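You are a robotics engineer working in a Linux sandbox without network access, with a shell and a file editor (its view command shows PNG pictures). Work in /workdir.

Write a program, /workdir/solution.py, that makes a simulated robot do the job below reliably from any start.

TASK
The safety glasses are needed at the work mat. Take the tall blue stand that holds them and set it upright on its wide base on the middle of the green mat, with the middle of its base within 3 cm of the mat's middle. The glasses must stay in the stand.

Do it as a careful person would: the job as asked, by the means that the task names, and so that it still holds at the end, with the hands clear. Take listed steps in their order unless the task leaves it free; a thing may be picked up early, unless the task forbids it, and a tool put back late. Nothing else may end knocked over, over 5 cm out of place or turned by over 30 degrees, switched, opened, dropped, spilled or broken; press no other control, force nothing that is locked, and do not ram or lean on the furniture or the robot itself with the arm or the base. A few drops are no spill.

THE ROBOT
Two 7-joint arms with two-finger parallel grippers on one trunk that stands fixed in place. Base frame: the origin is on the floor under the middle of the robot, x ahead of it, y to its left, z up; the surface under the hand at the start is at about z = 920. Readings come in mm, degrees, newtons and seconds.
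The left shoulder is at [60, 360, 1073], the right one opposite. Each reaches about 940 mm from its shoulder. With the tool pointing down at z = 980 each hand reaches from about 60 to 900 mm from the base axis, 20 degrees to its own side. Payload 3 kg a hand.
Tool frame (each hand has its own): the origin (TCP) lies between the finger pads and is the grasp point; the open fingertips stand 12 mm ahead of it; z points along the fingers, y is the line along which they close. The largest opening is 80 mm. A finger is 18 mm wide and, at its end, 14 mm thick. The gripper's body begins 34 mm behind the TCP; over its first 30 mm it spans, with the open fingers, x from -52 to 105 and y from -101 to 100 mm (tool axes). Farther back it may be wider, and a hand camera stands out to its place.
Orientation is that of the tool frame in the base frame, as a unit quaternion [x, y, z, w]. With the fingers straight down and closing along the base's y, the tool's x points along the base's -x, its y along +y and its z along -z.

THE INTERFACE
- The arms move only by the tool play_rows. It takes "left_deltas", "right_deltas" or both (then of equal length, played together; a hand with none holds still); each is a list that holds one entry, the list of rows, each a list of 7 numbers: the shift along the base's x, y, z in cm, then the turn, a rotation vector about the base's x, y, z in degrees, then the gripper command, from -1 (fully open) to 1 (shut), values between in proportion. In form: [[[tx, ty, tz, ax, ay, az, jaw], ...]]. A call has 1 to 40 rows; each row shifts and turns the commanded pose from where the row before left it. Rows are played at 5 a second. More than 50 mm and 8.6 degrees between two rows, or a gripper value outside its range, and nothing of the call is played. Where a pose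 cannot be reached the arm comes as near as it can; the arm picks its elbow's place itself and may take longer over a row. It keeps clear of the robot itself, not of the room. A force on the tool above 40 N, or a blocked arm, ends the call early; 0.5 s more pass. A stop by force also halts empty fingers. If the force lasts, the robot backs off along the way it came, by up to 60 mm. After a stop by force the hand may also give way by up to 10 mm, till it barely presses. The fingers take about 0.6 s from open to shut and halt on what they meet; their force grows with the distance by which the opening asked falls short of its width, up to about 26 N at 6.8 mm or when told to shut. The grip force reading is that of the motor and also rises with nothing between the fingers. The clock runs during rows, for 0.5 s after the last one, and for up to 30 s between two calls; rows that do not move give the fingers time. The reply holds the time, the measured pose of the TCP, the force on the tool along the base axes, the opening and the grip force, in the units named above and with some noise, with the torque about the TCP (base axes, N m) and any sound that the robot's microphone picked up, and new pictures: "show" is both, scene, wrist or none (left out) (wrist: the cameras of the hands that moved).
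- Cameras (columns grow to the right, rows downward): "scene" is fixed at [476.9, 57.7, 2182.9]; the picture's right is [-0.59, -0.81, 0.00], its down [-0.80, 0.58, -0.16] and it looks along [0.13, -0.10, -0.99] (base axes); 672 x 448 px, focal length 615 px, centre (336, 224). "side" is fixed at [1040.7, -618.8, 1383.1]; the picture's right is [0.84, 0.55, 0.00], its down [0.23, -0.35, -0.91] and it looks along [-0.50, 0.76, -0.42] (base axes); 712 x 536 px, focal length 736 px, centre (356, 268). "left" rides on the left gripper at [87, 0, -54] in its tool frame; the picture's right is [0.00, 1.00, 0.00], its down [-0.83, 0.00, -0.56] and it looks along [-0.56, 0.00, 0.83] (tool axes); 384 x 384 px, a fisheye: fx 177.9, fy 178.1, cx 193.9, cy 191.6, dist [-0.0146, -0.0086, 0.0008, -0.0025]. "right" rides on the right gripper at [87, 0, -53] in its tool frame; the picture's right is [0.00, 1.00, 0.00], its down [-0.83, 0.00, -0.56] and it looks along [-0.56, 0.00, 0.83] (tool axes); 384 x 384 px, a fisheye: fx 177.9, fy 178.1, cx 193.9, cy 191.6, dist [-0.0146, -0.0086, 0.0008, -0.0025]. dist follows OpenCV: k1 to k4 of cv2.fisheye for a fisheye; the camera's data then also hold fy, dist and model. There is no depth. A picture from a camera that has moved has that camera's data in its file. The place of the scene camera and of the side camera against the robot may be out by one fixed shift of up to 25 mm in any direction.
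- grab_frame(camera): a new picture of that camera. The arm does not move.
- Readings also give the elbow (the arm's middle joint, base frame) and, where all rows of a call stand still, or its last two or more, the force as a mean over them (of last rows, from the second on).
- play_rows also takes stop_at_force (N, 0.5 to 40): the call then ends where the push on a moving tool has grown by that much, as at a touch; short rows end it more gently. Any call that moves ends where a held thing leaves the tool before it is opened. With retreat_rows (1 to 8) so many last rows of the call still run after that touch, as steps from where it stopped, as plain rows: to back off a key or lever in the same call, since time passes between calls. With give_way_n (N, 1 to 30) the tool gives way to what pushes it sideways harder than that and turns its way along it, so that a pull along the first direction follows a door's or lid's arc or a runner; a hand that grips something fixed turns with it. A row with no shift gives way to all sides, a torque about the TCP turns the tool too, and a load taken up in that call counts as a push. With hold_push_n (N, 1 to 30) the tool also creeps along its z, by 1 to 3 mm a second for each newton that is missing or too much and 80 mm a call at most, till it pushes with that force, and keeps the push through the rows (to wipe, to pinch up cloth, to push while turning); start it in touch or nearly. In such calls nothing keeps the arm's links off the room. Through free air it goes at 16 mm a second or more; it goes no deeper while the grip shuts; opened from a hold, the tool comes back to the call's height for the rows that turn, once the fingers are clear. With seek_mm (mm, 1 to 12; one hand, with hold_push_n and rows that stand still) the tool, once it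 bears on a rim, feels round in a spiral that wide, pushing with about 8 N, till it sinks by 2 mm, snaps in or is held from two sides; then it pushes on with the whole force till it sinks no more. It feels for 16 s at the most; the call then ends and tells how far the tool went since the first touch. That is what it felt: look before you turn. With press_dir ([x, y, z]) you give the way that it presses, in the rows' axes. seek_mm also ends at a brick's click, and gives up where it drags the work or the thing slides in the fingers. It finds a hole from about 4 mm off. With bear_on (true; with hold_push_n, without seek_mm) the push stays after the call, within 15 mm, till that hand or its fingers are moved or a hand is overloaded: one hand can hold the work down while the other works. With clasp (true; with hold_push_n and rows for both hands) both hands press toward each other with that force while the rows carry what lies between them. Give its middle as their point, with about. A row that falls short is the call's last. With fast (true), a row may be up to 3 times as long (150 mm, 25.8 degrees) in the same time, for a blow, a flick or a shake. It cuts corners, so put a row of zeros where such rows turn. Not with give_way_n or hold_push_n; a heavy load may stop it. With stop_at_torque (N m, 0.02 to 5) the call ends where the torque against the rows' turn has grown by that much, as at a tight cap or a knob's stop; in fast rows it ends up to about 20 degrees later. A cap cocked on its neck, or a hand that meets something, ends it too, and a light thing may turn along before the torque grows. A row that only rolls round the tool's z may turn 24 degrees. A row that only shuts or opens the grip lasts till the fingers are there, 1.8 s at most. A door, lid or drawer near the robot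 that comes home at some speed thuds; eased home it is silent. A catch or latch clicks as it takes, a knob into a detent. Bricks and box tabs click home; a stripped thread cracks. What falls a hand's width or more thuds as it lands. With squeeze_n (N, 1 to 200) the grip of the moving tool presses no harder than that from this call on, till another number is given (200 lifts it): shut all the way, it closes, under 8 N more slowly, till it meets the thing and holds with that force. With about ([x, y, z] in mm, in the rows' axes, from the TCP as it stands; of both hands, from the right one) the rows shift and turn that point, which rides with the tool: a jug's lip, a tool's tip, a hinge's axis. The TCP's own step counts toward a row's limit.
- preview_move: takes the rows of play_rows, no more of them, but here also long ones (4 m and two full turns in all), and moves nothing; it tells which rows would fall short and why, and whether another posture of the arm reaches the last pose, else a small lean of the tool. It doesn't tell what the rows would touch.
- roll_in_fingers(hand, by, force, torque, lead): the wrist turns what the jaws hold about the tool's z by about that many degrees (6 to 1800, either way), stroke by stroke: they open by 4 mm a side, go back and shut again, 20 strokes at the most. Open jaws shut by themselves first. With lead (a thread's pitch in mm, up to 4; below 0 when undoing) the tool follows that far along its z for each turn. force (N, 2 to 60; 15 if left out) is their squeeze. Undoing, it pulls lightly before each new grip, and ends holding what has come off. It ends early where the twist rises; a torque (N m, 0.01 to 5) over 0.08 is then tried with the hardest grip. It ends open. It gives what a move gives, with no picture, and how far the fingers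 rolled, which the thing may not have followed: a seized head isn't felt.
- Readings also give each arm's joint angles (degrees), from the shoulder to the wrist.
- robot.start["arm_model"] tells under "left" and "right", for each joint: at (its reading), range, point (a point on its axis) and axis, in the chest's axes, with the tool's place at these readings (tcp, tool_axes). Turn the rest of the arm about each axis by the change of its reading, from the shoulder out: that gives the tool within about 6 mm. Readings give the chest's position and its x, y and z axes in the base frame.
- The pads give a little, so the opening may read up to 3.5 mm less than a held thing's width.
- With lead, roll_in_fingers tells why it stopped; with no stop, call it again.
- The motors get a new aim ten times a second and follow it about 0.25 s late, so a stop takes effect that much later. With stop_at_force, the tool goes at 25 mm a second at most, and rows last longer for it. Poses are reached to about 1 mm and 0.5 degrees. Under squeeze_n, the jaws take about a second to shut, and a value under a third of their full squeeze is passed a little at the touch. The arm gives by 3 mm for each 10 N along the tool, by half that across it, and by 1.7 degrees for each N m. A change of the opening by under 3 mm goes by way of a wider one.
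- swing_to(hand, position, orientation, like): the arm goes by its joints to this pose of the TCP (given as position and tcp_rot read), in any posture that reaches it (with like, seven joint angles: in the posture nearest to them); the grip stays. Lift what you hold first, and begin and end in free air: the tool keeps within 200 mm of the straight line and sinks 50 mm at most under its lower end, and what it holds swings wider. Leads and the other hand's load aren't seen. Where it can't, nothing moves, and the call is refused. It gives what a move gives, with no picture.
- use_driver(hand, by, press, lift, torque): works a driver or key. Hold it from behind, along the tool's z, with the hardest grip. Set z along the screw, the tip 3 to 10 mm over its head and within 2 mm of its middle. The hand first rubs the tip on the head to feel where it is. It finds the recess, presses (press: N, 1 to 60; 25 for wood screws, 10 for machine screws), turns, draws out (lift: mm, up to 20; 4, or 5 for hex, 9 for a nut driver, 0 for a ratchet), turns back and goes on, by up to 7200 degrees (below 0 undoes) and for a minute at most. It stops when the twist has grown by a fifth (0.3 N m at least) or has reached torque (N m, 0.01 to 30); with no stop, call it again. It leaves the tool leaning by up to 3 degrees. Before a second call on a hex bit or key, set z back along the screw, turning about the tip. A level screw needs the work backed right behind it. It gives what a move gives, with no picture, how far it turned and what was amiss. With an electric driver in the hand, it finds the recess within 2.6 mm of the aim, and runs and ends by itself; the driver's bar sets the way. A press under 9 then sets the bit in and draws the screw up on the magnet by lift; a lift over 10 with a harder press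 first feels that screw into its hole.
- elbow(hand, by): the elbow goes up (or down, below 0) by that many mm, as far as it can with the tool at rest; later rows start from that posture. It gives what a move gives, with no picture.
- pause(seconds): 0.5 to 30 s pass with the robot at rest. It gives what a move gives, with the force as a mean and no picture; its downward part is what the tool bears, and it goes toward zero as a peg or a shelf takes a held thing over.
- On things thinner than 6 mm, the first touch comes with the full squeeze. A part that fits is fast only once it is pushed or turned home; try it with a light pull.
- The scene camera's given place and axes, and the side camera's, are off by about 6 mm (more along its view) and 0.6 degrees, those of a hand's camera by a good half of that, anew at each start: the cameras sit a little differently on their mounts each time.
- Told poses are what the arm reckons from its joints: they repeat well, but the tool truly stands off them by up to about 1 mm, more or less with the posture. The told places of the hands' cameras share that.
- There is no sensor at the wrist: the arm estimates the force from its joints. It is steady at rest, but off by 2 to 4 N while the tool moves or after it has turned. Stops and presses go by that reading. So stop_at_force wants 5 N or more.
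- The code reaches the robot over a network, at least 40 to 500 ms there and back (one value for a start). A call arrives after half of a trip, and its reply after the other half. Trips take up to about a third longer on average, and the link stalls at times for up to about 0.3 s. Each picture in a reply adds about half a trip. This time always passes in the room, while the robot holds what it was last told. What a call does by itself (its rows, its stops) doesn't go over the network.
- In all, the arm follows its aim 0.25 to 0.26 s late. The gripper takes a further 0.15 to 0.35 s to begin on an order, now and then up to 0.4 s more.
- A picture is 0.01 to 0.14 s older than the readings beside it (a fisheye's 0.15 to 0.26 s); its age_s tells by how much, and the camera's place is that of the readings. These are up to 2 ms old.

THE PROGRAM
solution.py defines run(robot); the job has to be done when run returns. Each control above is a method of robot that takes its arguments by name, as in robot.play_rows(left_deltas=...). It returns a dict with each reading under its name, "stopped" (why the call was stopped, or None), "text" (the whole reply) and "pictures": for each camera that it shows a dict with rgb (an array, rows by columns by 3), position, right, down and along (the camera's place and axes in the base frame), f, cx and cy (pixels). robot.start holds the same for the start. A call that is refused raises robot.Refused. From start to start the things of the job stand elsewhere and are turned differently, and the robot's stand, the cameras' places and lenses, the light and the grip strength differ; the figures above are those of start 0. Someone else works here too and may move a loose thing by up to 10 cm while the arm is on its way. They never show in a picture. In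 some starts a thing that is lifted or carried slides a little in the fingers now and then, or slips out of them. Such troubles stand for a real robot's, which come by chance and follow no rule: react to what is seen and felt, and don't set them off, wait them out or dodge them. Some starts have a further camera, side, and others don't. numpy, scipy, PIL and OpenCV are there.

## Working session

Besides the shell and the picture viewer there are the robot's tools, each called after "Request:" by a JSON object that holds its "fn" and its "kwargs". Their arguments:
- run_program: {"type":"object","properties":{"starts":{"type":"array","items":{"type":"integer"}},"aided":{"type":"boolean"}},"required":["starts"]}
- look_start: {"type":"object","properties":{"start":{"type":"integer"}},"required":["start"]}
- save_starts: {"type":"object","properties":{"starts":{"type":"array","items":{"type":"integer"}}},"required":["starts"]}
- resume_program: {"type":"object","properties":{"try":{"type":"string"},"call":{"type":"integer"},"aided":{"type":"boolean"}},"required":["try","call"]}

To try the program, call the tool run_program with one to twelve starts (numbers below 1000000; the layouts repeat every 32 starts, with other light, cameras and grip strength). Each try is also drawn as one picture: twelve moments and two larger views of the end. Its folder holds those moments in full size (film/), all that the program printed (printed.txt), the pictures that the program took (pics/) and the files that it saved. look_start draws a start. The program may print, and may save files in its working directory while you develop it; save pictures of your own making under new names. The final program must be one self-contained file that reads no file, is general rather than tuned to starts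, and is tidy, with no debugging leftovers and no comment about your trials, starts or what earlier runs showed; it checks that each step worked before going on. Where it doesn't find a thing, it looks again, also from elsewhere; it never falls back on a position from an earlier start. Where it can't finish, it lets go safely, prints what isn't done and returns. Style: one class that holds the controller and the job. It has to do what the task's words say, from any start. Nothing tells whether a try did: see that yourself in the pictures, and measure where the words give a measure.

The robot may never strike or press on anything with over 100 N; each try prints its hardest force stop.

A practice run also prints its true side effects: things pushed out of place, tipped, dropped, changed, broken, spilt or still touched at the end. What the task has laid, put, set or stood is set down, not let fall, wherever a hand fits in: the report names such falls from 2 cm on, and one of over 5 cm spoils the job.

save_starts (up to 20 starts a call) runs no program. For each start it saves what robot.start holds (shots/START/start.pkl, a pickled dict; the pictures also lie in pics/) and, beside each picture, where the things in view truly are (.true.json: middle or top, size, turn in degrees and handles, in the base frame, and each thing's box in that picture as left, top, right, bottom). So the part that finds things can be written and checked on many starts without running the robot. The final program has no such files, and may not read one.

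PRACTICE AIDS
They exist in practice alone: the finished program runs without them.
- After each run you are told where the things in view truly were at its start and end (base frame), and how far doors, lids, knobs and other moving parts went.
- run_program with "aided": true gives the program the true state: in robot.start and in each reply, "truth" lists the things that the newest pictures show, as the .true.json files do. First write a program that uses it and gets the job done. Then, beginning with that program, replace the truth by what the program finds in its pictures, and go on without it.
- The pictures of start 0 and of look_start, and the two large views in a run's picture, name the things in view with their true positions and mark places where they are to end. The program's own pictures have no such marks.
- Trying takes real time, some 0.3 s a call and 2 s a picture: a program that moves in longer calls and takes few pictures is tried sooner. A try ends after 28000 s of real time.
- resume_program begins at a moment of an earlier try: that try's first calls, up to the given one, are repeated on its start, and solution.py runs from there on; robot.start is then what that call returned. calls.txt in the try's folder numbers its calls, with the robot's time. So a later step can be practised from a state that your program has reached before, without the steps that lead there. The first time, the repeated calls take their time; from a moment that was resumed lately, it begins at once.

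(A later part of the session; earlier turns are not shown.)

View /workdir/pics/zoom.png

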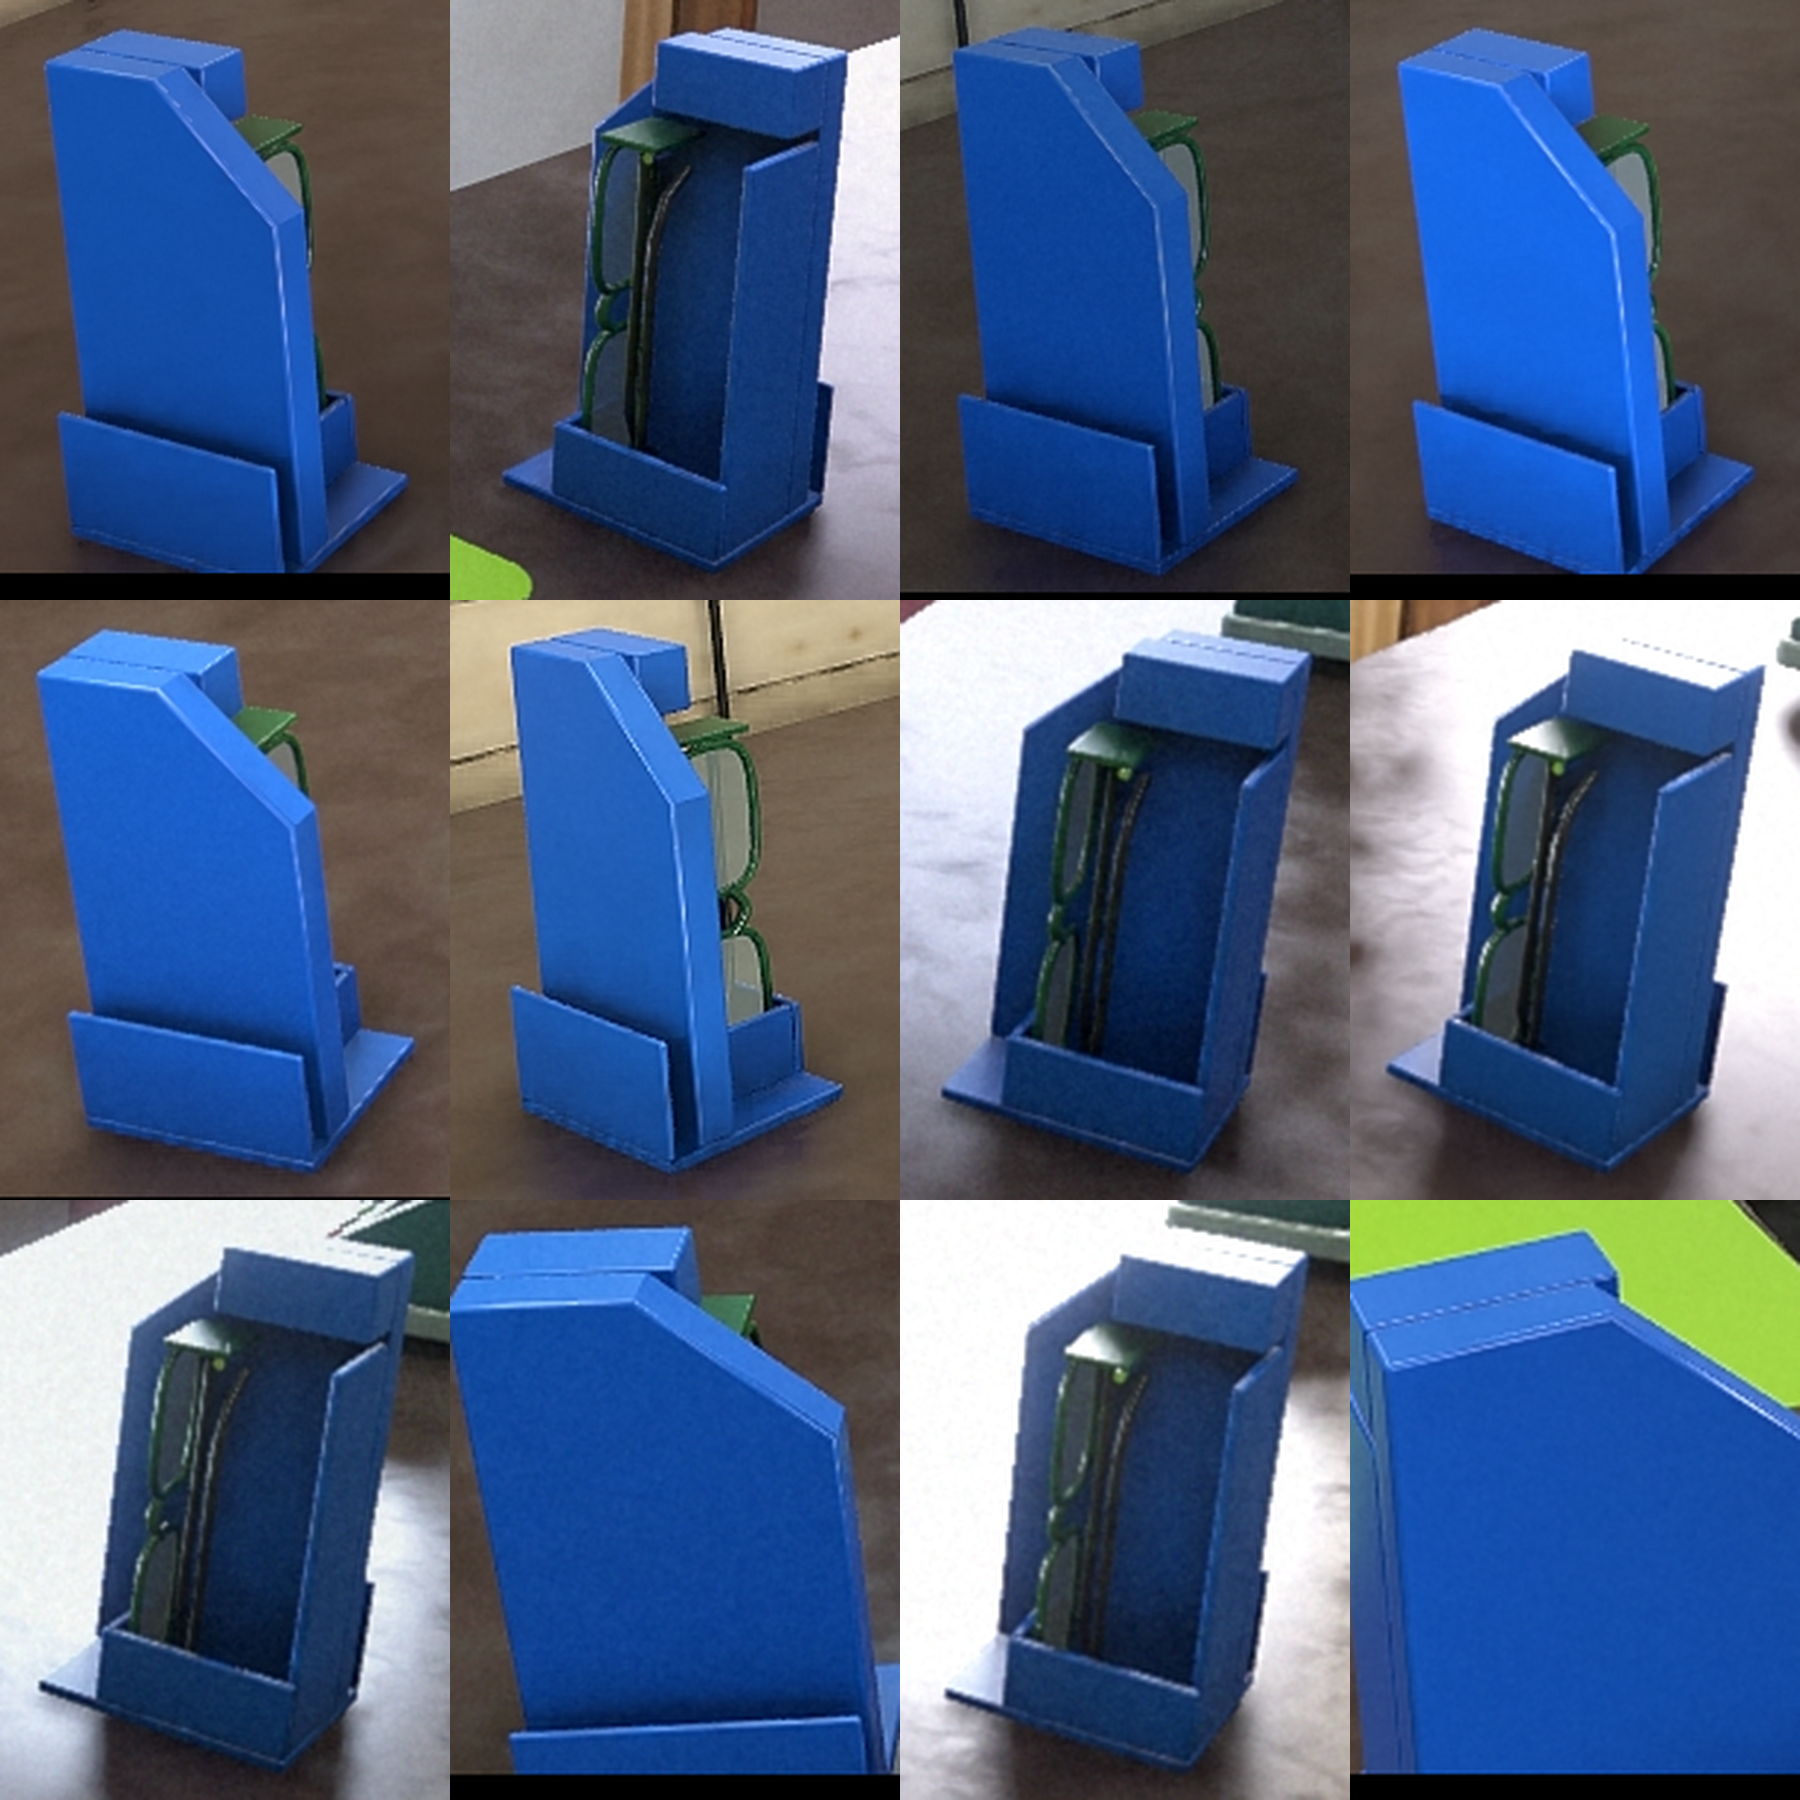

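```bash
cd /workdir; mkdir -p dev; cat > dev/geom.py <<'E'
import json,pickle,numpy as np,cv2
from scipy.optimize import least_squares
from scipy.spatial.transform import Rotation as R
# vertices picked in pics/zoom.png
tiles={0:(3,[48,312,198,536]),1:(5,[482,243,621,461]),2:(15,[34,313,171,529]),4:(19,[48,323,190,527]),5:(16,[28,295,142,483]),6:(7,[521,222,648,409])}
names='vb vf uc zc ub vk zb zl zs up zp vp'.split()
x0=dict(vb=26,vf=9,uc=-2,zc=140,ub=-12,vk=-14,zb=156,zl=50,zs=150,up=-22,zp=35,vp=-37)
U,V,H=47.5,38,180
def verts(p):
    g=type('g',(),p)
    return dict(A=(U,g.vb,H),B=(g.uc,g.vb,H),C=(-U,g.vb,g.zc),D=(-U,g.vf,g.zc),E=(U,g.vk,H),F=(g.ub,g.vk,H),G=(g.ub,g.vk,g.zb),
      L1=(U,V,g.zl),L2=(-U,V,g.zl),L3=(U,V,0),L4=(-U,V,0),P=(-U,-V,4),Q=(U,-V,0),I=(U,g.vk,g.zb),S=(U,g.vp,g.zs),T=(U,g.vf,g.zs),K=(g.up,g.vp,g.zp),M=(U,g.vp,g.zp),B2=(g.uc,g.vf,H))
obs={0:dict(A=(46,64),B=(158,79),C=(275,226),D=(302,209),E=(118,29),F=(242,49),G=(247,111),L1=(59,413),L2=(274,472),L3=(73,537),P=(406,476),B2=(183,66)),
1:dict(A=(848,50),E=(797,71),F=(658,47),G=(653,108),I=(793,138),D=(595,128),S=(750,170),T=(816,143),K=(555,424),M=(723,491),Q=(716,572),P=(503,474),L1=(833,386),B=(718,28)),
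2:dict(A=(954,53),B=(1054,63),C=(1157,209),D=(1186,194),E=(1040,27),F=(1140,43),G=(1143,106),L1=(959,396),L2=(1150,448),L3=(969,518),L4=(1159,575),P=(1297,467)),
4:dict(A=(38,675),B=(160,688),C=(293,824),D=(314,803),E=(104,629),F=(236,648),L1=(69,1012),L2=(303,1056),L3=(88,1127),L4=(313,1170),P=(413,1039)),
5:dict(A=(512,647),B=(597,654),C=(674,805),D=(706,794),E=(598,628),F=(685,646),G=(690,708),L1=(510,987),L2=(665,1045),L3=(521,1112),L4=(672,1172),P=(842,1085)),
6:dict(A=(1312,655),E=(1282,686),F=(1124,655),G=(1116,716),I=(1274,750),D=(1025,728),S=(1248,790),T=(1285,755),K=(1008,1038),M=(1201,1095),Q=(1192,1171),P=(942,1089),B=(1176,629))}
cams={}
for t,(s,b) in tiles.items():
    d=pickle.load(open(f'shots/{s}/start.pkl','rb'))['pictures']['side']
    c=[x for x in json.load(open(f'shots/{s}/pics/000_side.true.json'))['things'] if x['name']=='glasses stand'][0]['centre']
    h=b[3]-b[1];cx,cy=(b[0]+b[2])/2,(b[1]+b[3])/2;Hh=h*1.1;W=Hh*.75
    cams[t]=(d,np.array([c[0],c[1],920.]),(int(cx-W/2),int(cy-Hh/2),int(cx+W/2),int(cy+Hh/2)))
def res(x):
    v=verts(dict(zip(names,x)));r=[]
    for i,(t,(d,c,bx)) in enumerate(cams.items()):
        e=x[len(names)+6*i:][:6]
        for k,(px,py) in obs[t].items():
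            u=bx[0]+(px-(t%4)*450)/450*(bx[2]-bx[0]);w=bx[1]+(py-(t//4)*600)/600*(bx[3]-bx[1])
            q=R.from_rotvec(np.radians(e[3:])).apply(c+v[k]-d['position']-e[:3])
            r+=[(d['cx']+d['f']*q@d['right']/(q@d['along'])-u)/.7,(d['cy']+d['f']*q@d['down']/(q@d['along'])-w)/.7]
        r+=list(e[:3]/14)+list(e[3:]/.5)
    return r
s=least_squares(res,[x0[n] for n in names]+[0]*36)
print(dict(zip(names,s.x.round(1).tolist())),np.std(s.fun));print(s.x[len(names):].reshape(-1,6).round(1))
E
python3 dev/geom.py
cat > solution.py <<'E'
import numpy as np, pickle
from scipy.spatial.transform import Rotation as R

def run(robot):
    s=robot.start
    st=[t for t in s['truth'] if t['name']=='glasses stand'][0]
    mat=[t for t in s['truth'] if t['name']=='silicone mat'][0]
    c=np.array(st['centre']); c[2]=920
    m=np.array(mat['centre'])
    p0=np.array(s['left_position']); r0=R.from_quat(s['left_tcp_rot'])
    down=R.from_quat([0,1,0,0])
    def row(p,r,q,t): return list((q-p)/10)+list((t*r.inv()).as_rotvec(degrees=True))+[-1]
    for tilt in (0,30,45,55,65,75):
        rg=R.from_euler('y',-tilt,degrees=True)*down
        g=c+[8,5,167]
        rz=R.from_euler('z',-40,degrees=True)
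        out=robot.preview_move(left_deltas=[[row(p0,r0,g,rg),row(g,rg,m+rz.apply([8,5,180]),rz*rg)]])
        print(tilt,out)
    cur=s
    def go(q,t):
        nonlocal cur
        p=np.array(cur['left_position']); r=R.from_quat(cur['left_tcp_rot'])
        d=np.array(row(p,r,q,t)); n=int(np.ceil(max(np.linalg.norm(d[:3])/3,np.linalg.norm(d[3:6])/6)))
        d[:6]/=n
        cur=robot.play_rows(left_deltas=[[d.tolist()]*n],show='both')
        print(cur['text'],list(cur), list(cur['pictures']), [t for t in cur['truth'] if t['name']=='glasses stand'])
    rg=R.from_euler('y',-55,degrees=True)*down
    g=c+[8,5,167]
    go(g+[-170,0,130],R.from_euler('y',-20,degrees=True)*down)
    go(g-rg.apply([0,0,150]),rg)
    go(g-rg.apply([0,0,70]),rg)
E
```

```text
{'vb': 25.6, 'vf': 12.0, 'uc': -2.2, 'zc': 134.8, 'ub': -7.1, 'vk': -10.9, 'zb': 156.1, 'zl': 49.1, 'zs': 149.0, 'up': -25.2, 'zp': 31.5, 'vp': -36.1} 0.9931577842426338
[[  9.    3.9   5.4   0.4   0.3   0.2]
 [  5.   -1.4   2.4  -0.1  -0.5   0.7]
 [ -4.2   8.8   7.1   0.4   0.3  -0.1]
 [  2.3  15.9   1.8   0.2   0.4   0. ]
 [-10.    3.    2.2   0.1   0.4   0.4]
 [ 14.2 -11.1  18.1  -0.3   0.1  -0.3]]
```

Request:
{"fn": "run_program", "kwargs": {"starts": [8], "aided": true}}

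```text
start 8: the program ran to its end; ended at 6 s after 9 calls; force stops 0; side effects: none; picture: runs/002_start8/film.png
truly, at the start (base frame, mm): glasses stand middle [945.0, 248.0, 1010.0], turned -90.0 degrees; silicone mat middle [636.0, -152.0, 921.0], its own corners [[485.0, 63.0, 921.0], [485.0, -362.0, 921.0], [784.0, -366.0, 921.0], [783.0, 59.0, 921.0]], 100% lying open; safety glasses middle [939.0, 236.0, 996.0], turned -90.0 degrees; safety glasses right arm middle [943.0, 227.0, 995.0], turned to 0.0 degrees (shut 0.0, open 90.0); safety glasses left arm middle [949.0, 227.0, 997.0], turned to 0.0 degrees (shut 0.0, open 90.0)
truly, at the end (base frame, mm): glasses stand middle [945.0, 248.0, 1010.0], turned -90.0 degrees; silicone mat middle [636.0, -152.0, 921.0], its own corners [[485.0, 63.0, 921.0], [485.0, -362.0, 921.0], [784.0, -366.0, 921.0], [783.0, 59.0, 921.0]], 100% lying open; safety glasses middle [939.0, 236.0, 996.0], turned -90.0 degrees; safety glasses right arm middle [943.0, 227.0, 995.0], turned to 0.0 degrees (shut 0.0, open 90.0); safety glasses left arm middle [949.0, 227.0, 997.0], turned to 0.0 degrees (shut 0.0, open 90.0)
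truly, parts that move: safety glasses right arm turns from 0 (shut) to 90 (open) degrees: 0 at the start, 0 to 0 on the way, 0 at the end; safety glasses left arm turns from 0 (shut) to 90 (open) degrees: 0 at the start, 0 to 0 on the way, 0 at the end
0.21, 0.23]
left_width: 80.0
left_grasp_force: 0.0
left_joint angles: [11.8, 20.0, -6.7, 99.0, -27.8, 6.9, 32.2]
left_elbow: [243.0, 331.9, 1342.0]
right_position: [601.5, -235.6, 1249.7]
right_tcp_rot: [0.0, 1.0, 0.0, 0.0]
right_force: [1.8, -0.6, -0.6]
right_wrist_torque: [0.17, 0.24, -0.15]
right_width: 80.0
right_grasp_force: 0.0
right_joint angles: [7.7, -0.3, 5.2, 92.5, 0.0, 87.7, 13.0]
right_elbow: [138.8, -342.1, 1388.9]
left joints allow a turn about the tool's z of: [260.0, -150.0]
chest position: [-0.1, -0.1, 1073.0]
chest axes: [[1.0, 0.0, 0.0], [0.0, 1.0, 0.0], [0.0, 0.0, 1.0]] ['stopped', 'text', 't', 'left_position', 'left_tcp_rot', 'left_force', 'left_wrist_torque', 'left_width', 'left_grasp_force', 'left_joint angles', 'left_elbow', 'right_position', 'right_tcp_rot', 'right_force', 'right_wrist_torque', 'right_width', 'right_grasp_force', 'right_joint angles', 'right_elbow', "left joints allow a turn about the tool's z of", 'chest position', 'chest axes', 'truth', 'pictures'] ['scene', 'left'] [{'name': 'glasses stand', 'centre': [945.0, 248.0, 1010.0], 'size': [76.0, 95.0, 180.0], 'yaw': -90.0, 'tilt': 0, 'foot_top_z': [920.0, 1100.0]}]
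t: 5.4
left_position: [895.3, 252.7, 1127.3]
left_tcp_rot: [-0.002, 0.887, 0.0, 0.462]
left_force: [2.0, -1.4, 0.3]
left_wrist_torque: [-0.01, 0.24, 0.44]
left_width: 80.0
left_grasp_force: 0.1
left_joint angles: [9.0, 34.4, -4.1, 83.2, -23.9, 8.5, 29.1]
left_elbow: [303.9, 327.0, 1287.0]
right_position: [601.4, -235.5, 1249.8]
right_tcp_rot: [0.0, 1.0, 0.0, 0.0]
right_force: [1.5, -0.3, -0.8]
right_wrist_torque: [0.13, 0.17, 0.0]
right_width: 80.0
right_grasp_force: 0.1
right_joint angles: [7.7, -0.3, 5.2, 92.5, 0.0, 87.7, 13.0]
right_elbow: [138.8, -342.1, 1388.9]
left joints allow a turn about the tool's z of: [260.0, -140.0]
chest position: [-0.2, -0.2, 1073.0]
chest axes: [[1.0, 0.0, 0.0002], [0.0, 1.0, 0.0001], [-0.0002, -0.0001, 1.0]] ['stopped', 'text', 't', 'left_position', 'left_tcp_rot', 'left_force', 'left_wrist_torque', 'left_width', 'left_grasp_force', 'left_joint angles', 'left_elbow', 'right_position', 'right_tcp_rot', 'right_force', 'right_wrist_torque', 'right_width', 'right_grasp_force', 'right_joint angles', 'right_elbow', "left joints allow a turn about the tool's z of", 'chest position', 'chest axes', 'truth', 'pictures'] ['scene', 'left'] [{'name': 'glasses stand', 'centre': [945.0, 248.0, 1010.0], 'size': [76.0, 95.0, 180.0], 'yaw': -90.0, 'tilt': 0, 'foot_top_z': [920.0, 1100.0]}]
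```

```bash
cd /workdir; ls runs/* runs/002_start8/pics; head -c 3500 runs/002_start8/printed.txt; cat runs/002_start8/calls.txt | cut -c1-200; cat > dev/mont.py <<'E'
import sys
from PIL import Image, ImageDraw
out,cols,w=sys.argv[1],int(sys.argv[2]),int(sys.argv[3]); fs=sys.argv[4:]
ims=[Image.open(f).convert('RGB') for f in fs]
ims=[i.resize((w,int(w*i.height/i.width)),Image.LANCZOS) for i in ims]
h=max(i.height for i in ims)
m=Image.new('RGB',(cols*w,h*((len(ims)+cols-1)//cols)))
for k,(i,f) in enumerate(zip(ims,fs)):
    ImageDraw.Draw(i).text((2,2),f[-40:],fill='yellow'); m.paste(i,((k%cols)*w,(k//cols)*h))
m.save(out)
E
python3 dev/mont.py pics/a.png 3 500 runs/002_start8/pics/*[1-9]_left.png
```

```text
runs/002_start8:
calls.txt
film
film.png
pics
printed.txt
solution.py

runs/002_start8/pics:
000_left.json
000_left.png
000_right.json
000_right.png
000_scene.json
000_scene.png
000_side.json
000_side.png
007_left.json
007_left.png
007_scene.json
007_scene.png
008_left.json
008_left.png
008_scene.json
008_scene.png
009_left.json
009_left.png
009_scene.json
009_scene.png
0 {'stopped': None, 'text': 'left hand would fall short: row 1, 2 (row 1: the arm is stretched; short by 157.0 mm and 0.0 degrees; no clear posture reaches the last pose from here; it does with the tool turned by [-19.0, -23.0, 0.0] degrees about the base axes)', 'left hand would fall short': 'row 1, 2 (row 1: the arm is stretched; short by 157.0 mm and 0.0 degrees; no clear posture reaches the last pose from here; it does with the tool turned by [-19.0, -23.0, 0.0] degrees about the base axes)', 'truth': [{'name': 'glasses stand', 'centre': [945.0, 248.0, 1010.0], 'size': [76.0, 95.0, 180.0], 'yaw': -90.0, 'tilt': 0, 'foot_top_z': [920.0, 1100.0]}, {'name': 'silicone mat', 'centre': [636.0, -152.0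, 921.0], 'corners': [[784.0, -366.0, 921.0], [783.0, 59.0, 921.0], [485.0, 63.0, 921.0], [485.0, -362.0, 921.0]], 'top_z': 921.0, 'own_corners': [[485.0, 63.0, 921.0], [485.0, -362.0, 921.0], [784.0, -366.0, 921.0], [783.0, 59.0, 921.0]], 'lies_open': 1.0}, {'name': 'safety glasses', 'centre': [939.0, 236.0, 996.0], 'size': [39.0, 24.0, 142.0], 'yaw': -90.0, 'tilt': 0, 'foot_top_z': [925.0, 1067.0]}, {'name': 'safety glasses right arm', 'centre': [943.0, 227.0, 995.0], 'moves': 'turns', 'axis': [0.0, -1.0, 0.0], 'pivot': [943.0, 225.0, 1061.0], 'now': 0.0, 'shut_open': [0.0, 90.0]}, {'name': 'safety glasses left arm', 'centre': [949.0, 227.0, 997.0], 'moves': 'turns', 'axis': [0.0, 1.0, 0.0], 'pivot': [949.0, 225.0, 930.0], 'now': 0.0, 'shut_open': [0.0, 90.0]}], 'pictures': {}}
30 {'stopped': None, 'text': 'left hand would fall short: row 1 (row 1: the arm is stretched; short by 25.0 mm and 2.0 degrees; another posture of the arm reaches the last pose)', 'left hand would fall short': 'row 1 (row 1: the arm is stretched; short by 25.0 mm and 2.0 degrees; another posture of the arm reaches the last pose)', 'truth': [{'name': 'glasses stand', 'centre': [945.0, 248.0, 1010.0], 'size': [76.0, 95.0, 180.0], 'yaw': -90.0, 'tilt': 0, 'foot_top_z': [920.0, 1100.0]}, {'name': 'silicone mat', 'centre': [636.0, -152.0, 921.0], 'corners': [[784.0, -366.0, 921.0], [783.0, 59.0, 921.0], [485.0, 63.0, 921.0], [485.0, -362.0, 921.0]], 'top_z': 921.0, 'own_corners': [[485.0, 63.0, 921.0], [485.0, -362.0, 921.0], [784.0, -366.0, 921.0], [783.0, 59.0, 921.0]], 'lies_open': 1.0}, {'name': 'safety glasses', 'centre': [939.0, 236.0, 996.0], 'size': [39.0, 24.0, 142.0], 'yaw': -90.0, 'tilt': 0, 'foot_top_z': [925.0, 1067.0]}, {'name': 'safety glasses right arm', 'centre': [943.0, 227.0, 995.0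], 'moves': 'turns', 'axis': [0.0, -1.0, 0.0], 'pivot': [943.0, 225.0, 1061.0], 'now': 0.0, 'shut_open': [0.0, 90.0]}, {'name': 'safety glasses left arm', 'centre': [949.0, 227.0, 997.0], 'moves': 'turns', 'axis': [0.0, 1.0, 0.0], 'pivot': [949.0, 225.0, 930.0], 'now': 0.0, 'shut_open': [0.0, 90.0]}], 'pictures': {}}
45 {'stopped': None, 'text': 'every row is in reach', 'every row is in reach': '', 'truth': [{'name': 'glasses stand', 'centre': [945.0, 248.0, 1010.0], 'size': [76.0, 95.0, 180.0], 'yaw': -90.0, 'tilt': 0, 'foot_top_z': [920.0, 1100.0]}, {'name': 'silicone mat', 'centre': [636.0, -152.0, 921.0], 'corners': [[784.0, -366.0, 921.0], [783.0, 59.0, 921.0], [485.0, 63.0, 921.0], [485.0, -362.0, 921.0]], 'top_z': 921.0, 'own_corners': [[485.0, 63.0, 921.0], [485.0, -362.0, 921.0], [784.0, -366.0, 921.0], [783.0, 59.0, 921.0]], 'lies_open': 1.0}, {'name': 'safety glasses', 'centre': [939.0, 236.0, 996.0], 'size': [39.0, 24.0, 142.0], 'yaw': -90.0, 'tilt': 0, 'foot_top_z'1 0.1 s preview_move
2 0.1 s preview_move
3 0.2 s preview_move
4 0.3 s preview_move
5 0.3 s preview_move
6 0.4 s preview_move
7 2.3 s play_rows
8 4.2 s play_rows
9 5.4 s play_rows
```

View /workdir/pics/a.png

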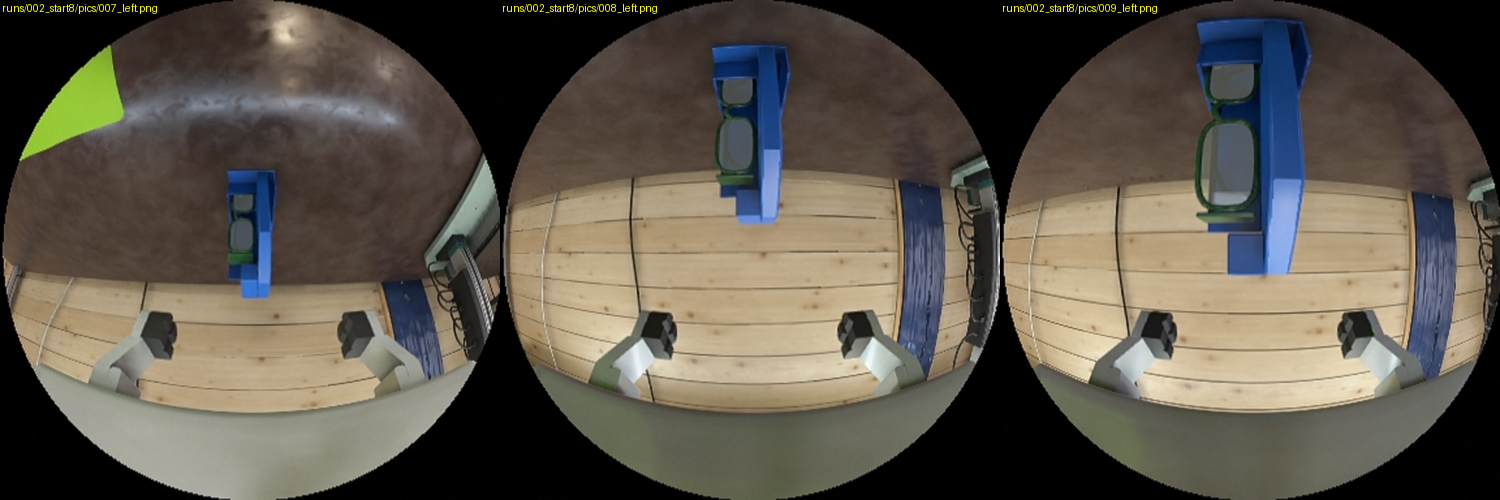

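```bash
cd /workdir; cat > solution.py <<'E'
import numpy as np, pickle
from scipy.spatial.transform import Rotation as R

def run(robot):
    cur=robot.start
    log=[cur]
    def thing(n): return ([t for t in cur['truth'] if t['name']==n] or [None])[0]
    down=R.from_quat([0,1,0,0])
    mat=thing('silicone mat')
    def go(tag,q,t,jaw=-1,step=3,show='wrist',**kw):
        nonlocal cur,mat
        p=np.array(cur['left_position']); r=R.from_quat(cur['left_tcp_rot'])
        d=np.array(list((q-p)/10)+list((t*r.inv()).as_rotvec(degrees=True))+[jaw])
        n=min(40,max(1,int(np.ceil(max(np.linalg.norm(d[:3])/step,np.linalg.norm(d[3:6])/6)))))
        d[:6]/=n
        cur=robot.play_rows(left_deltas=[[d.tolist()]*n+[[0]*6+[jaw]]*3],show=show,**kw)
        log.append(cur)
        st=thing('glasses stand'); mat=thing('silicone mat') or mat
        print(tag,cur['t'],cur['stopped'],cur['left_position'],cur['left_force'],cur['left_width'],cur['left_grasp_force'],st and (st['centre'],st['yaw'],st['tilt']),mat['centre'],[ (k,v) for k,v in cur.items() if 'sound' in k or 'heard' in k])
    def foot():
        c=np.array(thing('glasses stand')['centre']); c[2]=920
        return c,R.from_euler('z',thing('glasses stand')['yaw']+90,degrees=True)
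    lean=R.from_euler('y',-50,degrees=True)*down
    G=np.array([10,7.3,167])
    for back in (150,70,0):
        c,ry=foot(); rg=ry*lean; g=c+ry.apply(G)
        go('app',g-rg.apply([0,0,back]),rg)
    go('shut',g,rg,1)
    go('lift',g+[0,0,20],rg,1,step=.7)
    m=np.array(mat['centre'])
    for k in (1,2,3,4):
        rz=R.from_euler('z',-28*k/4,degrees=True)
        q=c+(m-c)*k/4+rz.apply(G)+[0,0,20]
        go('carry',q,rz*lean,1,step=1.5)
    go('down',q-[0,0,25],rz*lean,1,step=.2,stop_at_force=6)
    q=np.array(cur['left_position'])
    go('open',q,rz*lean,-1)
    go('back',q-(rz*lean).apply([0,0,100]),rz*lean,-1)
    pickle.dump(log,open('log.pkl','wb'))
E
```

```text
(no output)
```

Request:
{"fn": "run_program", "kwargs": {"starts": [0,4,8], "aided": true}}

```text
start 0: the program ran to its end; ended at 26 s after 12 calls; force stops 0; side effects: mat was pushed out of place; picture: runs/003_start0/film.png
truly, at the start (base frame, mm): glasses stand middle [809.0, 148.0, 1010.0], turned -90.0 degrees; silicone mat middle [636.0, -252.0, 921.0], its own corners [[485.0, -37.0, 921.0], [485.0, -462.0, 921.0], [784.0, -466.0, 921.0], [783.0, -41.0, 921.0]], 100% lying open; safety glasses middle [803.0, 136.0, 996.0], turned -90.0 degrees; safety glasses right arm middle [807.0, 127.0, 995.0], turned to 0.0 degrees (shut 0.0, open 90.0); safety glasses left arm middle [813.0, 127.0, 997.0], turned to 0.0 degrees (shut 0.0, open 90.0)
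truly, at the end (base frame, mm): glasses stand middle [647.0, -249.0, 1010.0], turned -118.0 degrees; silicone mat middle [588.0, -373.0, 924.0], its own corners [[464.0, -152.0, 907.0], [461.0, -560.0, 903.0], [751.0, -548.0, 921.0], [616.0, -319.0, 926.0]], 76% lying open; safety glasses left arm middle [638.0, -270.0, 997.0], turned to 0.0 degrees (shut 0.0, open 90.0); safety glasses right arm middle [633.0, -267.0, 995.0], turned to 0.0 degrees (shut 0.0, open 90.0); safety glasses middle [633.0, -258.0, 996.0], turned -118.0 degrees
truly, parts that move: safety glasses right arm turns from 0 (shut) to 90 (open) degrees: 0 at the start, 0 to 0 on the way, 0 at the end; safety glasses left arm turns from 0 (shut) to 90 (open) degrees: 0 at the start, 0 to 0 on the way, 0 at the end
app 3.0 None [703.4, 155.5, 1183.8] [0.2, -0.8, -0.3] 80.0 0.1 ([809.0, 148.0, 1010.0], -90.0, 0) [636.0, -252.0, 921.0] []
app 4.8 None [766.1, 155.3, 1131.6] [0.3, -0.2, -0.7] 80.0 0.1 ([809.0, 148.0, 1010.0], -90.0, 0) [636.0, -252.0, 921.0] []
app 6.7 None [818.8, 155.5, 1087.3] [0.0, -1.3, -0.5] 80.0 0.0 ([809.0, 148.0, 1010.0], -90.0, 0) [636.0, -252.0, 921.0] []
shut 8.1 None [818.7, 155.3, 1087.3] [0.3, -0.9, 0.9] 38.0 26.0 ([809.0, 148.0, 1010.0], -90.0, 0) [636.0, -252.0, 921.0] []
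lift 9.9 None [819.6, 155.2, 1106.7] [0.1, -0.5, -2.4] 38.0 26.0 ([809.0, 148.0, 1030.0], -90.0, 1) [636.0, -252.0, 921.0] []
carry 12.7 None [775.5, 54.1, 1107.8] [-1.0, -1.2, 0.9] 37.8 25.8 ([772.0, 48.0, 1010.0], -97.0, 0) [636.0, -252.0, 921.0] []
carry 15.6 None [734.2, -47.1, 1108.6] [1.1, 0.6, 3.4] 37.8 25.3 ([730.0, -51.0, 1011.0], -104.0, 1) [636.0, -260.0, 921.0] []
carry 18.4 None [690.6, -149.6, 1107.9] [1.9, 1.2, 5.0] 37.8 26.2 ([686.0, -154.0, 1010.0], -111.0, 0) [613.0, -321.0, 923.0] []
carry 21.2 None [653.1, -243.4, 1108.2] [6.3, 12.2, 4.0] 37.8 26.1 ([647.0, -249.0, 1010.0], -118.0, 0) [588.0, -373.0, 924.0] []
down 22.7 stopped in row 4 (left hand): the force on the tool changed by as much as was asked (hand on the other arm); the commanded pose now lies on the row's line, as far along as the tool got [652.6, -244.3, 1107.6] [1.8, 4.0, 3.0] 37.8 26.2 ([647.0, -249.0, 1010.0], -118.0, 0) [588.0, -373.0, 924.0] []
open 24.1 None [652.9, -244.5, 1106.2] [0.9, 4.2, 1.6] 79.6 0.0 ([647.0, -249.0, 1010.0], -118.0, 0) [588.0, -373.0, 924.0] []
back 26.1 None [584.7, -208.5, 1173.2] [-0.3, 0.8, 0.6] 79.6 0.1 ([647.0, -249.0, 1010.0], -118.0, 0) [588.0, -373.0, 924.0] []

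start 4: the program ran to its end; ended at 28 s after 12 calls; force stops 0; side effects: none; picture: runs/003_start4/film.png
truly, at the start (base frame, mm): glasses stand middle [763.0, 148.0, 1010.0], turned -90.0 degrees; silicone mat middle [686.0, -252.0, 921.0], its own corners [[535.0, -37.0, 921.0], [535.0, -462.0, 921.0], [834.0, -466.0, 921.0], [833.0, -41.0, 921.0]], 100% lying open; safety glasses middle [757.0, 136.0, 996.0], turned -90.0 degrees; safety glasses right arm middle [761.0, 127.0, 995.0], turned to 0.0 degrees (shut 0.0, open 90.0); safety glasses left arm middle [767.0, 127.0, 997.0], turned to 0.0 degrees (shut 0.0, open 90.0)
truly, at the end (base frame, mm): glasses stand middle [686.0, -252.0, 1012.0], turned -118.0 degrees; silicone mat middle [686.0, -252.0, 921.0], its own corners [[535.0, -37.0, 921.0], [535.0, -462.0, 921.0], [834.0, -466.0, 921.0], [833.0, -41.0, 921.0]], 100% lying open; safety glasses middle [675.0, -260.0, 998.0], turned -118.0 degrees; safety glasses right arm middle [675.0, -270.0, 997.0], turned to 0.0 degrees (shut 0.0, open 90.0); safety glasses left arm middle [680.0, -273.0, 998.0], turned to 0.0 degrees (shut 0.0, open 90.0)
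truly, parts that move: safety glasses right arm turns from 0 (shut) to 90 (open) degrees: 0 at the start, 0 to 0 on the way, 0 at the end; safety glasses left arm turns from 0 (shut) to 90 (open) degrees: 0 at the start, 0 to 0 on the way, 0 at the end
app 3.0 None [657.4, 155.6, 1183.3] [0.5, -0.6, -0.7] 80.0 0.1 ([763.0, 148.0, 1010.0], -90.0, 0) [686.0, -252.0, 921.0] []
app 4.9 None [719.6, 155.0, 1132.1] [-0.5, -1.0, -2.0] 80.0 0.1 ([763.0, 148.0, 1010.0], -90.0, 0) [686.0, -252.0, 921.0] []
app 6.8 None [772.9, 155.3, 1086.7] [-1.5, -1.4, -1.8] 80.0 0.0 ([763.0, 148.0, 1010.0], -90.0, 0) [686.0, -252.0, 921.0] []
shut 8.2 None [772.9, 155.0, 1088.0] [-0.4, 1.7, 1.2] 37.8 28.7 ([763.0, 148.0, 1010.0], -90.0, 0) [686.0, -252.0, 921.0] []
lift 10.1 None [773.2, 155.5, 1105.9] [0.4, 1.4, -3.5] 37.8 29.6 ([763.0, 148.0, 1028.0], -90.0, 1) [686.0, -252.0, 921.0] []
carry 12.8 None [754.6, 54.2, 1107.5] [0.5, 1.4, -5.0] 37.8 28.2 ([743.0, 48.0, 1030.0], -97.0, 0) [686.0, -252.0, 921.0] []
carry 15.4 None [735.2, -47.5, 1107.7] [2.0, 0.0, -4.1] 37.8 28.9 ([723.0, -52.0, 1030.0], -104.0, 0) [686.0, -252.0, 921.0] []
carry 18.1 None [717.4, -149.2, 1107.6] [0.0, 0.4, -3.7] 37.8 28.7 ([705.0, -152.0, 1030.0], -111.0, 0) [686.0, -252.0, 921.0] []
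carry 20.8 None [698.3, -249.6, 1108.6] [2.5, -0.1, -3.3] 37.8 28.6 ([686.0, -251.0, 1030.0], -118.0, 0) [686.0, -252.0, 921.0] []
down 24.0 stopped in row 13 (left hand): the force on the tool changed by as much as was asked; the commanded pose now lies on the row's line, as far along as the tool got [697.9, -250.0, 1089.6] [0.2, 1.2, 1.7] 37.8 29.1 ([685.0, -251.0, 1012.0], -118.0, 0) [686.0, -252.0, 921.0] []
open 25.5 None [698.5, -249.8, 1089.6] [-3.2, 1.6, -0.4] 79.6 0.1 ([686.0, -252.0, 1012.0], -118.0, 0) [686.0, -252.0, 921.0] []
back 27.6 None [630.6, -213.2, 1153.5] [0.7, 2.9, -0.9] 79.6 0.1 ([686.0, -252.0, 1012.0], -118.0, 0) [686.0, -252.0, 921.0] []

start 8: the program ran to its end; ended at 29 s after 12 calls; force stops 0; side effects: none; picture: runs/003_start8/film.png
truly, at the start (base frame, mm): glasses stand middle [945.0, 248.0, 1010.0], turned -90.0 degrees; silicone mat middle [636.0, -152.0, 921.0], its own corners [[485.0, 63.0, 921.0], [485.0, -362.0, 921.0], [784.0, -366.0, 921.0], [783.0, 59.0, 921.0]], 100% lying open; safety glasses middle [939.0, 236.0, 996.0], turned -90.0 degrees; safety glasses right arm middle [943.0, 227.0, 995.0], turned to 0.0 degrees (shut 0.0, open 90.0); safety glasses left arm middle [949.0, 227.0, 997.0], turned to 0.0 degrees (shut 0.0, open 90.0)
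truly, at the end (base frame, mm): glasses stand middle [637.0, -151.0, 1012.0], turned -118.0 degrees; silicone mat middle [636.0, -152.0, 921.0], its own corners [[485.0, 63.0, 921.0], [485.0, -362.0, 921.0], [784.0, -366.0, 921.0], [783.0, 59.0, 921.0]], 100% lying open; safety glasses middle [626.0, -159.0, 998.0], turned -118.0 degrees; safety glasses right arm middle [626.0, -169.0, 997.0], turned to 0.0 degrees (shut 0.0, open 90.0); safety glasses left arm middle [631.0, -172.0, 998.0], turned to 0.0 degrees (shut 0.0, open 90.0)
truly, parts that move: safety glasses right arm turns from 0 (shut) to 90 (open) degrees: 0 at the start, 0 to 0 on the way, 0 at the end; safety glasses left arm turns from 0 (shut) to 90 (open) degrees: 0 at the start, 0 to 0 on the way, 0 at the end
app 3.0 None [839.0, 255.5, 1183.6] [1.8, 0.4, -0.3] 80.0 0.1 ([945.0, 248.0, 1010.0], -90.0, 0) [636.0, -152.0, 921.0] []
app 4.8 None [901.7, 254.8, 1132.1] [1.8, -0.8, 0.9] 80.0 0.0 ([945.0, 248.0, 1010.0], -90.0, 0) [636.0, -152.0, 921.0] []
app 6.6 None [955.4, 255.5, 1087.4] [1.3, 0.1, -0.7] 80.0 0.0 ([945.0, 248.0, 1010.0], -90.0, 0) [636.0, -152.0, 921.0] []
shut 8.0 None [955.4, 254.9, 1086.9] [-0.1, -0.4, 0.1] 38.0 21.0 ([945.0, 248.0, 1010.0], -90.0, 0) [636.0, -152.0, 921.0] []
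lift 9.8 None [955.2, 255.7, 1106.2] [1.1, -0.4, -4.1] 38.0 20.9 ([944.0, 249.0, 1029.0], -90.0, 0) [636.0, -152.0, 921.0] []
carry 12.8 None [878.4, 154.1, 1107.9] [1.8, -0.5, -3.1] 38.0 21.0 ([867.0, 148.0, 1031.0], -97.0, 0) [636.0, -152.0, 921.0] []
carry 15.8 None [802.0, 52.8, 1107.9] [3.4, -1.1, -2.6] 38.0 20.9 ([789.0, 49.0, 1031.0], -104.0, 0) [636.0, -152.0, 921.0] []
carry 18.9 None [725.2, -49.2, 1107.5] [0.4, -0.1, -3.8] 38.0 21.0 ([713.0, -52.0, 1031.0], -111.0, 0) [636.0, -152.0, 921.0] []
carry 21.9 None [648.7, -150.3, 1108.3] [1.3, 0.2, -2.4] 38.0 21.2 ([636.0, -151.0, 1032.0], -118.0, 0) [636.0, -152.0, 921.0] []
down 25.3 stopped in row 14 (left hand): the force on the tool changed by as much as was asked; the commanded pose now lies on the row's line, as far along as the tool got [648.9, -149.8, 1088.3] [-0.4, -1.9, -2.1] 38.0 21.4 ([636.0, -151.0, 1012.0], -118.0, 0) [636.0, -152.0, 921.0] []
open 26.7 None [648.9, -149.9, 1088.0] [-1.4, -2.8, 0.2] 80.0 0.0 ([637.0, -151.0, 1012.0], -118.0, 0) [636.0, -152.0, 921.0] []
back 28.7 None [580.5, -114.1, 1152.7] [-0.3, -2.0, 0.8] 80.0 0.0 ([637.0, -151.0, 1012.0], -118.0, 0) [636.0, -152.0, 921.0] []
```

```bash
cd /workdir; python3 dev/mont.py pics/a.png 4 420 runs/003_start0/pics/00[3-6]_left.png runs/003_start4/pics/009_left.png runs/003_start4/pics/01[0-2]_left.png; ls runs/003_start0
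```

```text
calls.txt
film
film.png
log.pkl
pics
printed.txt
solution.py
```

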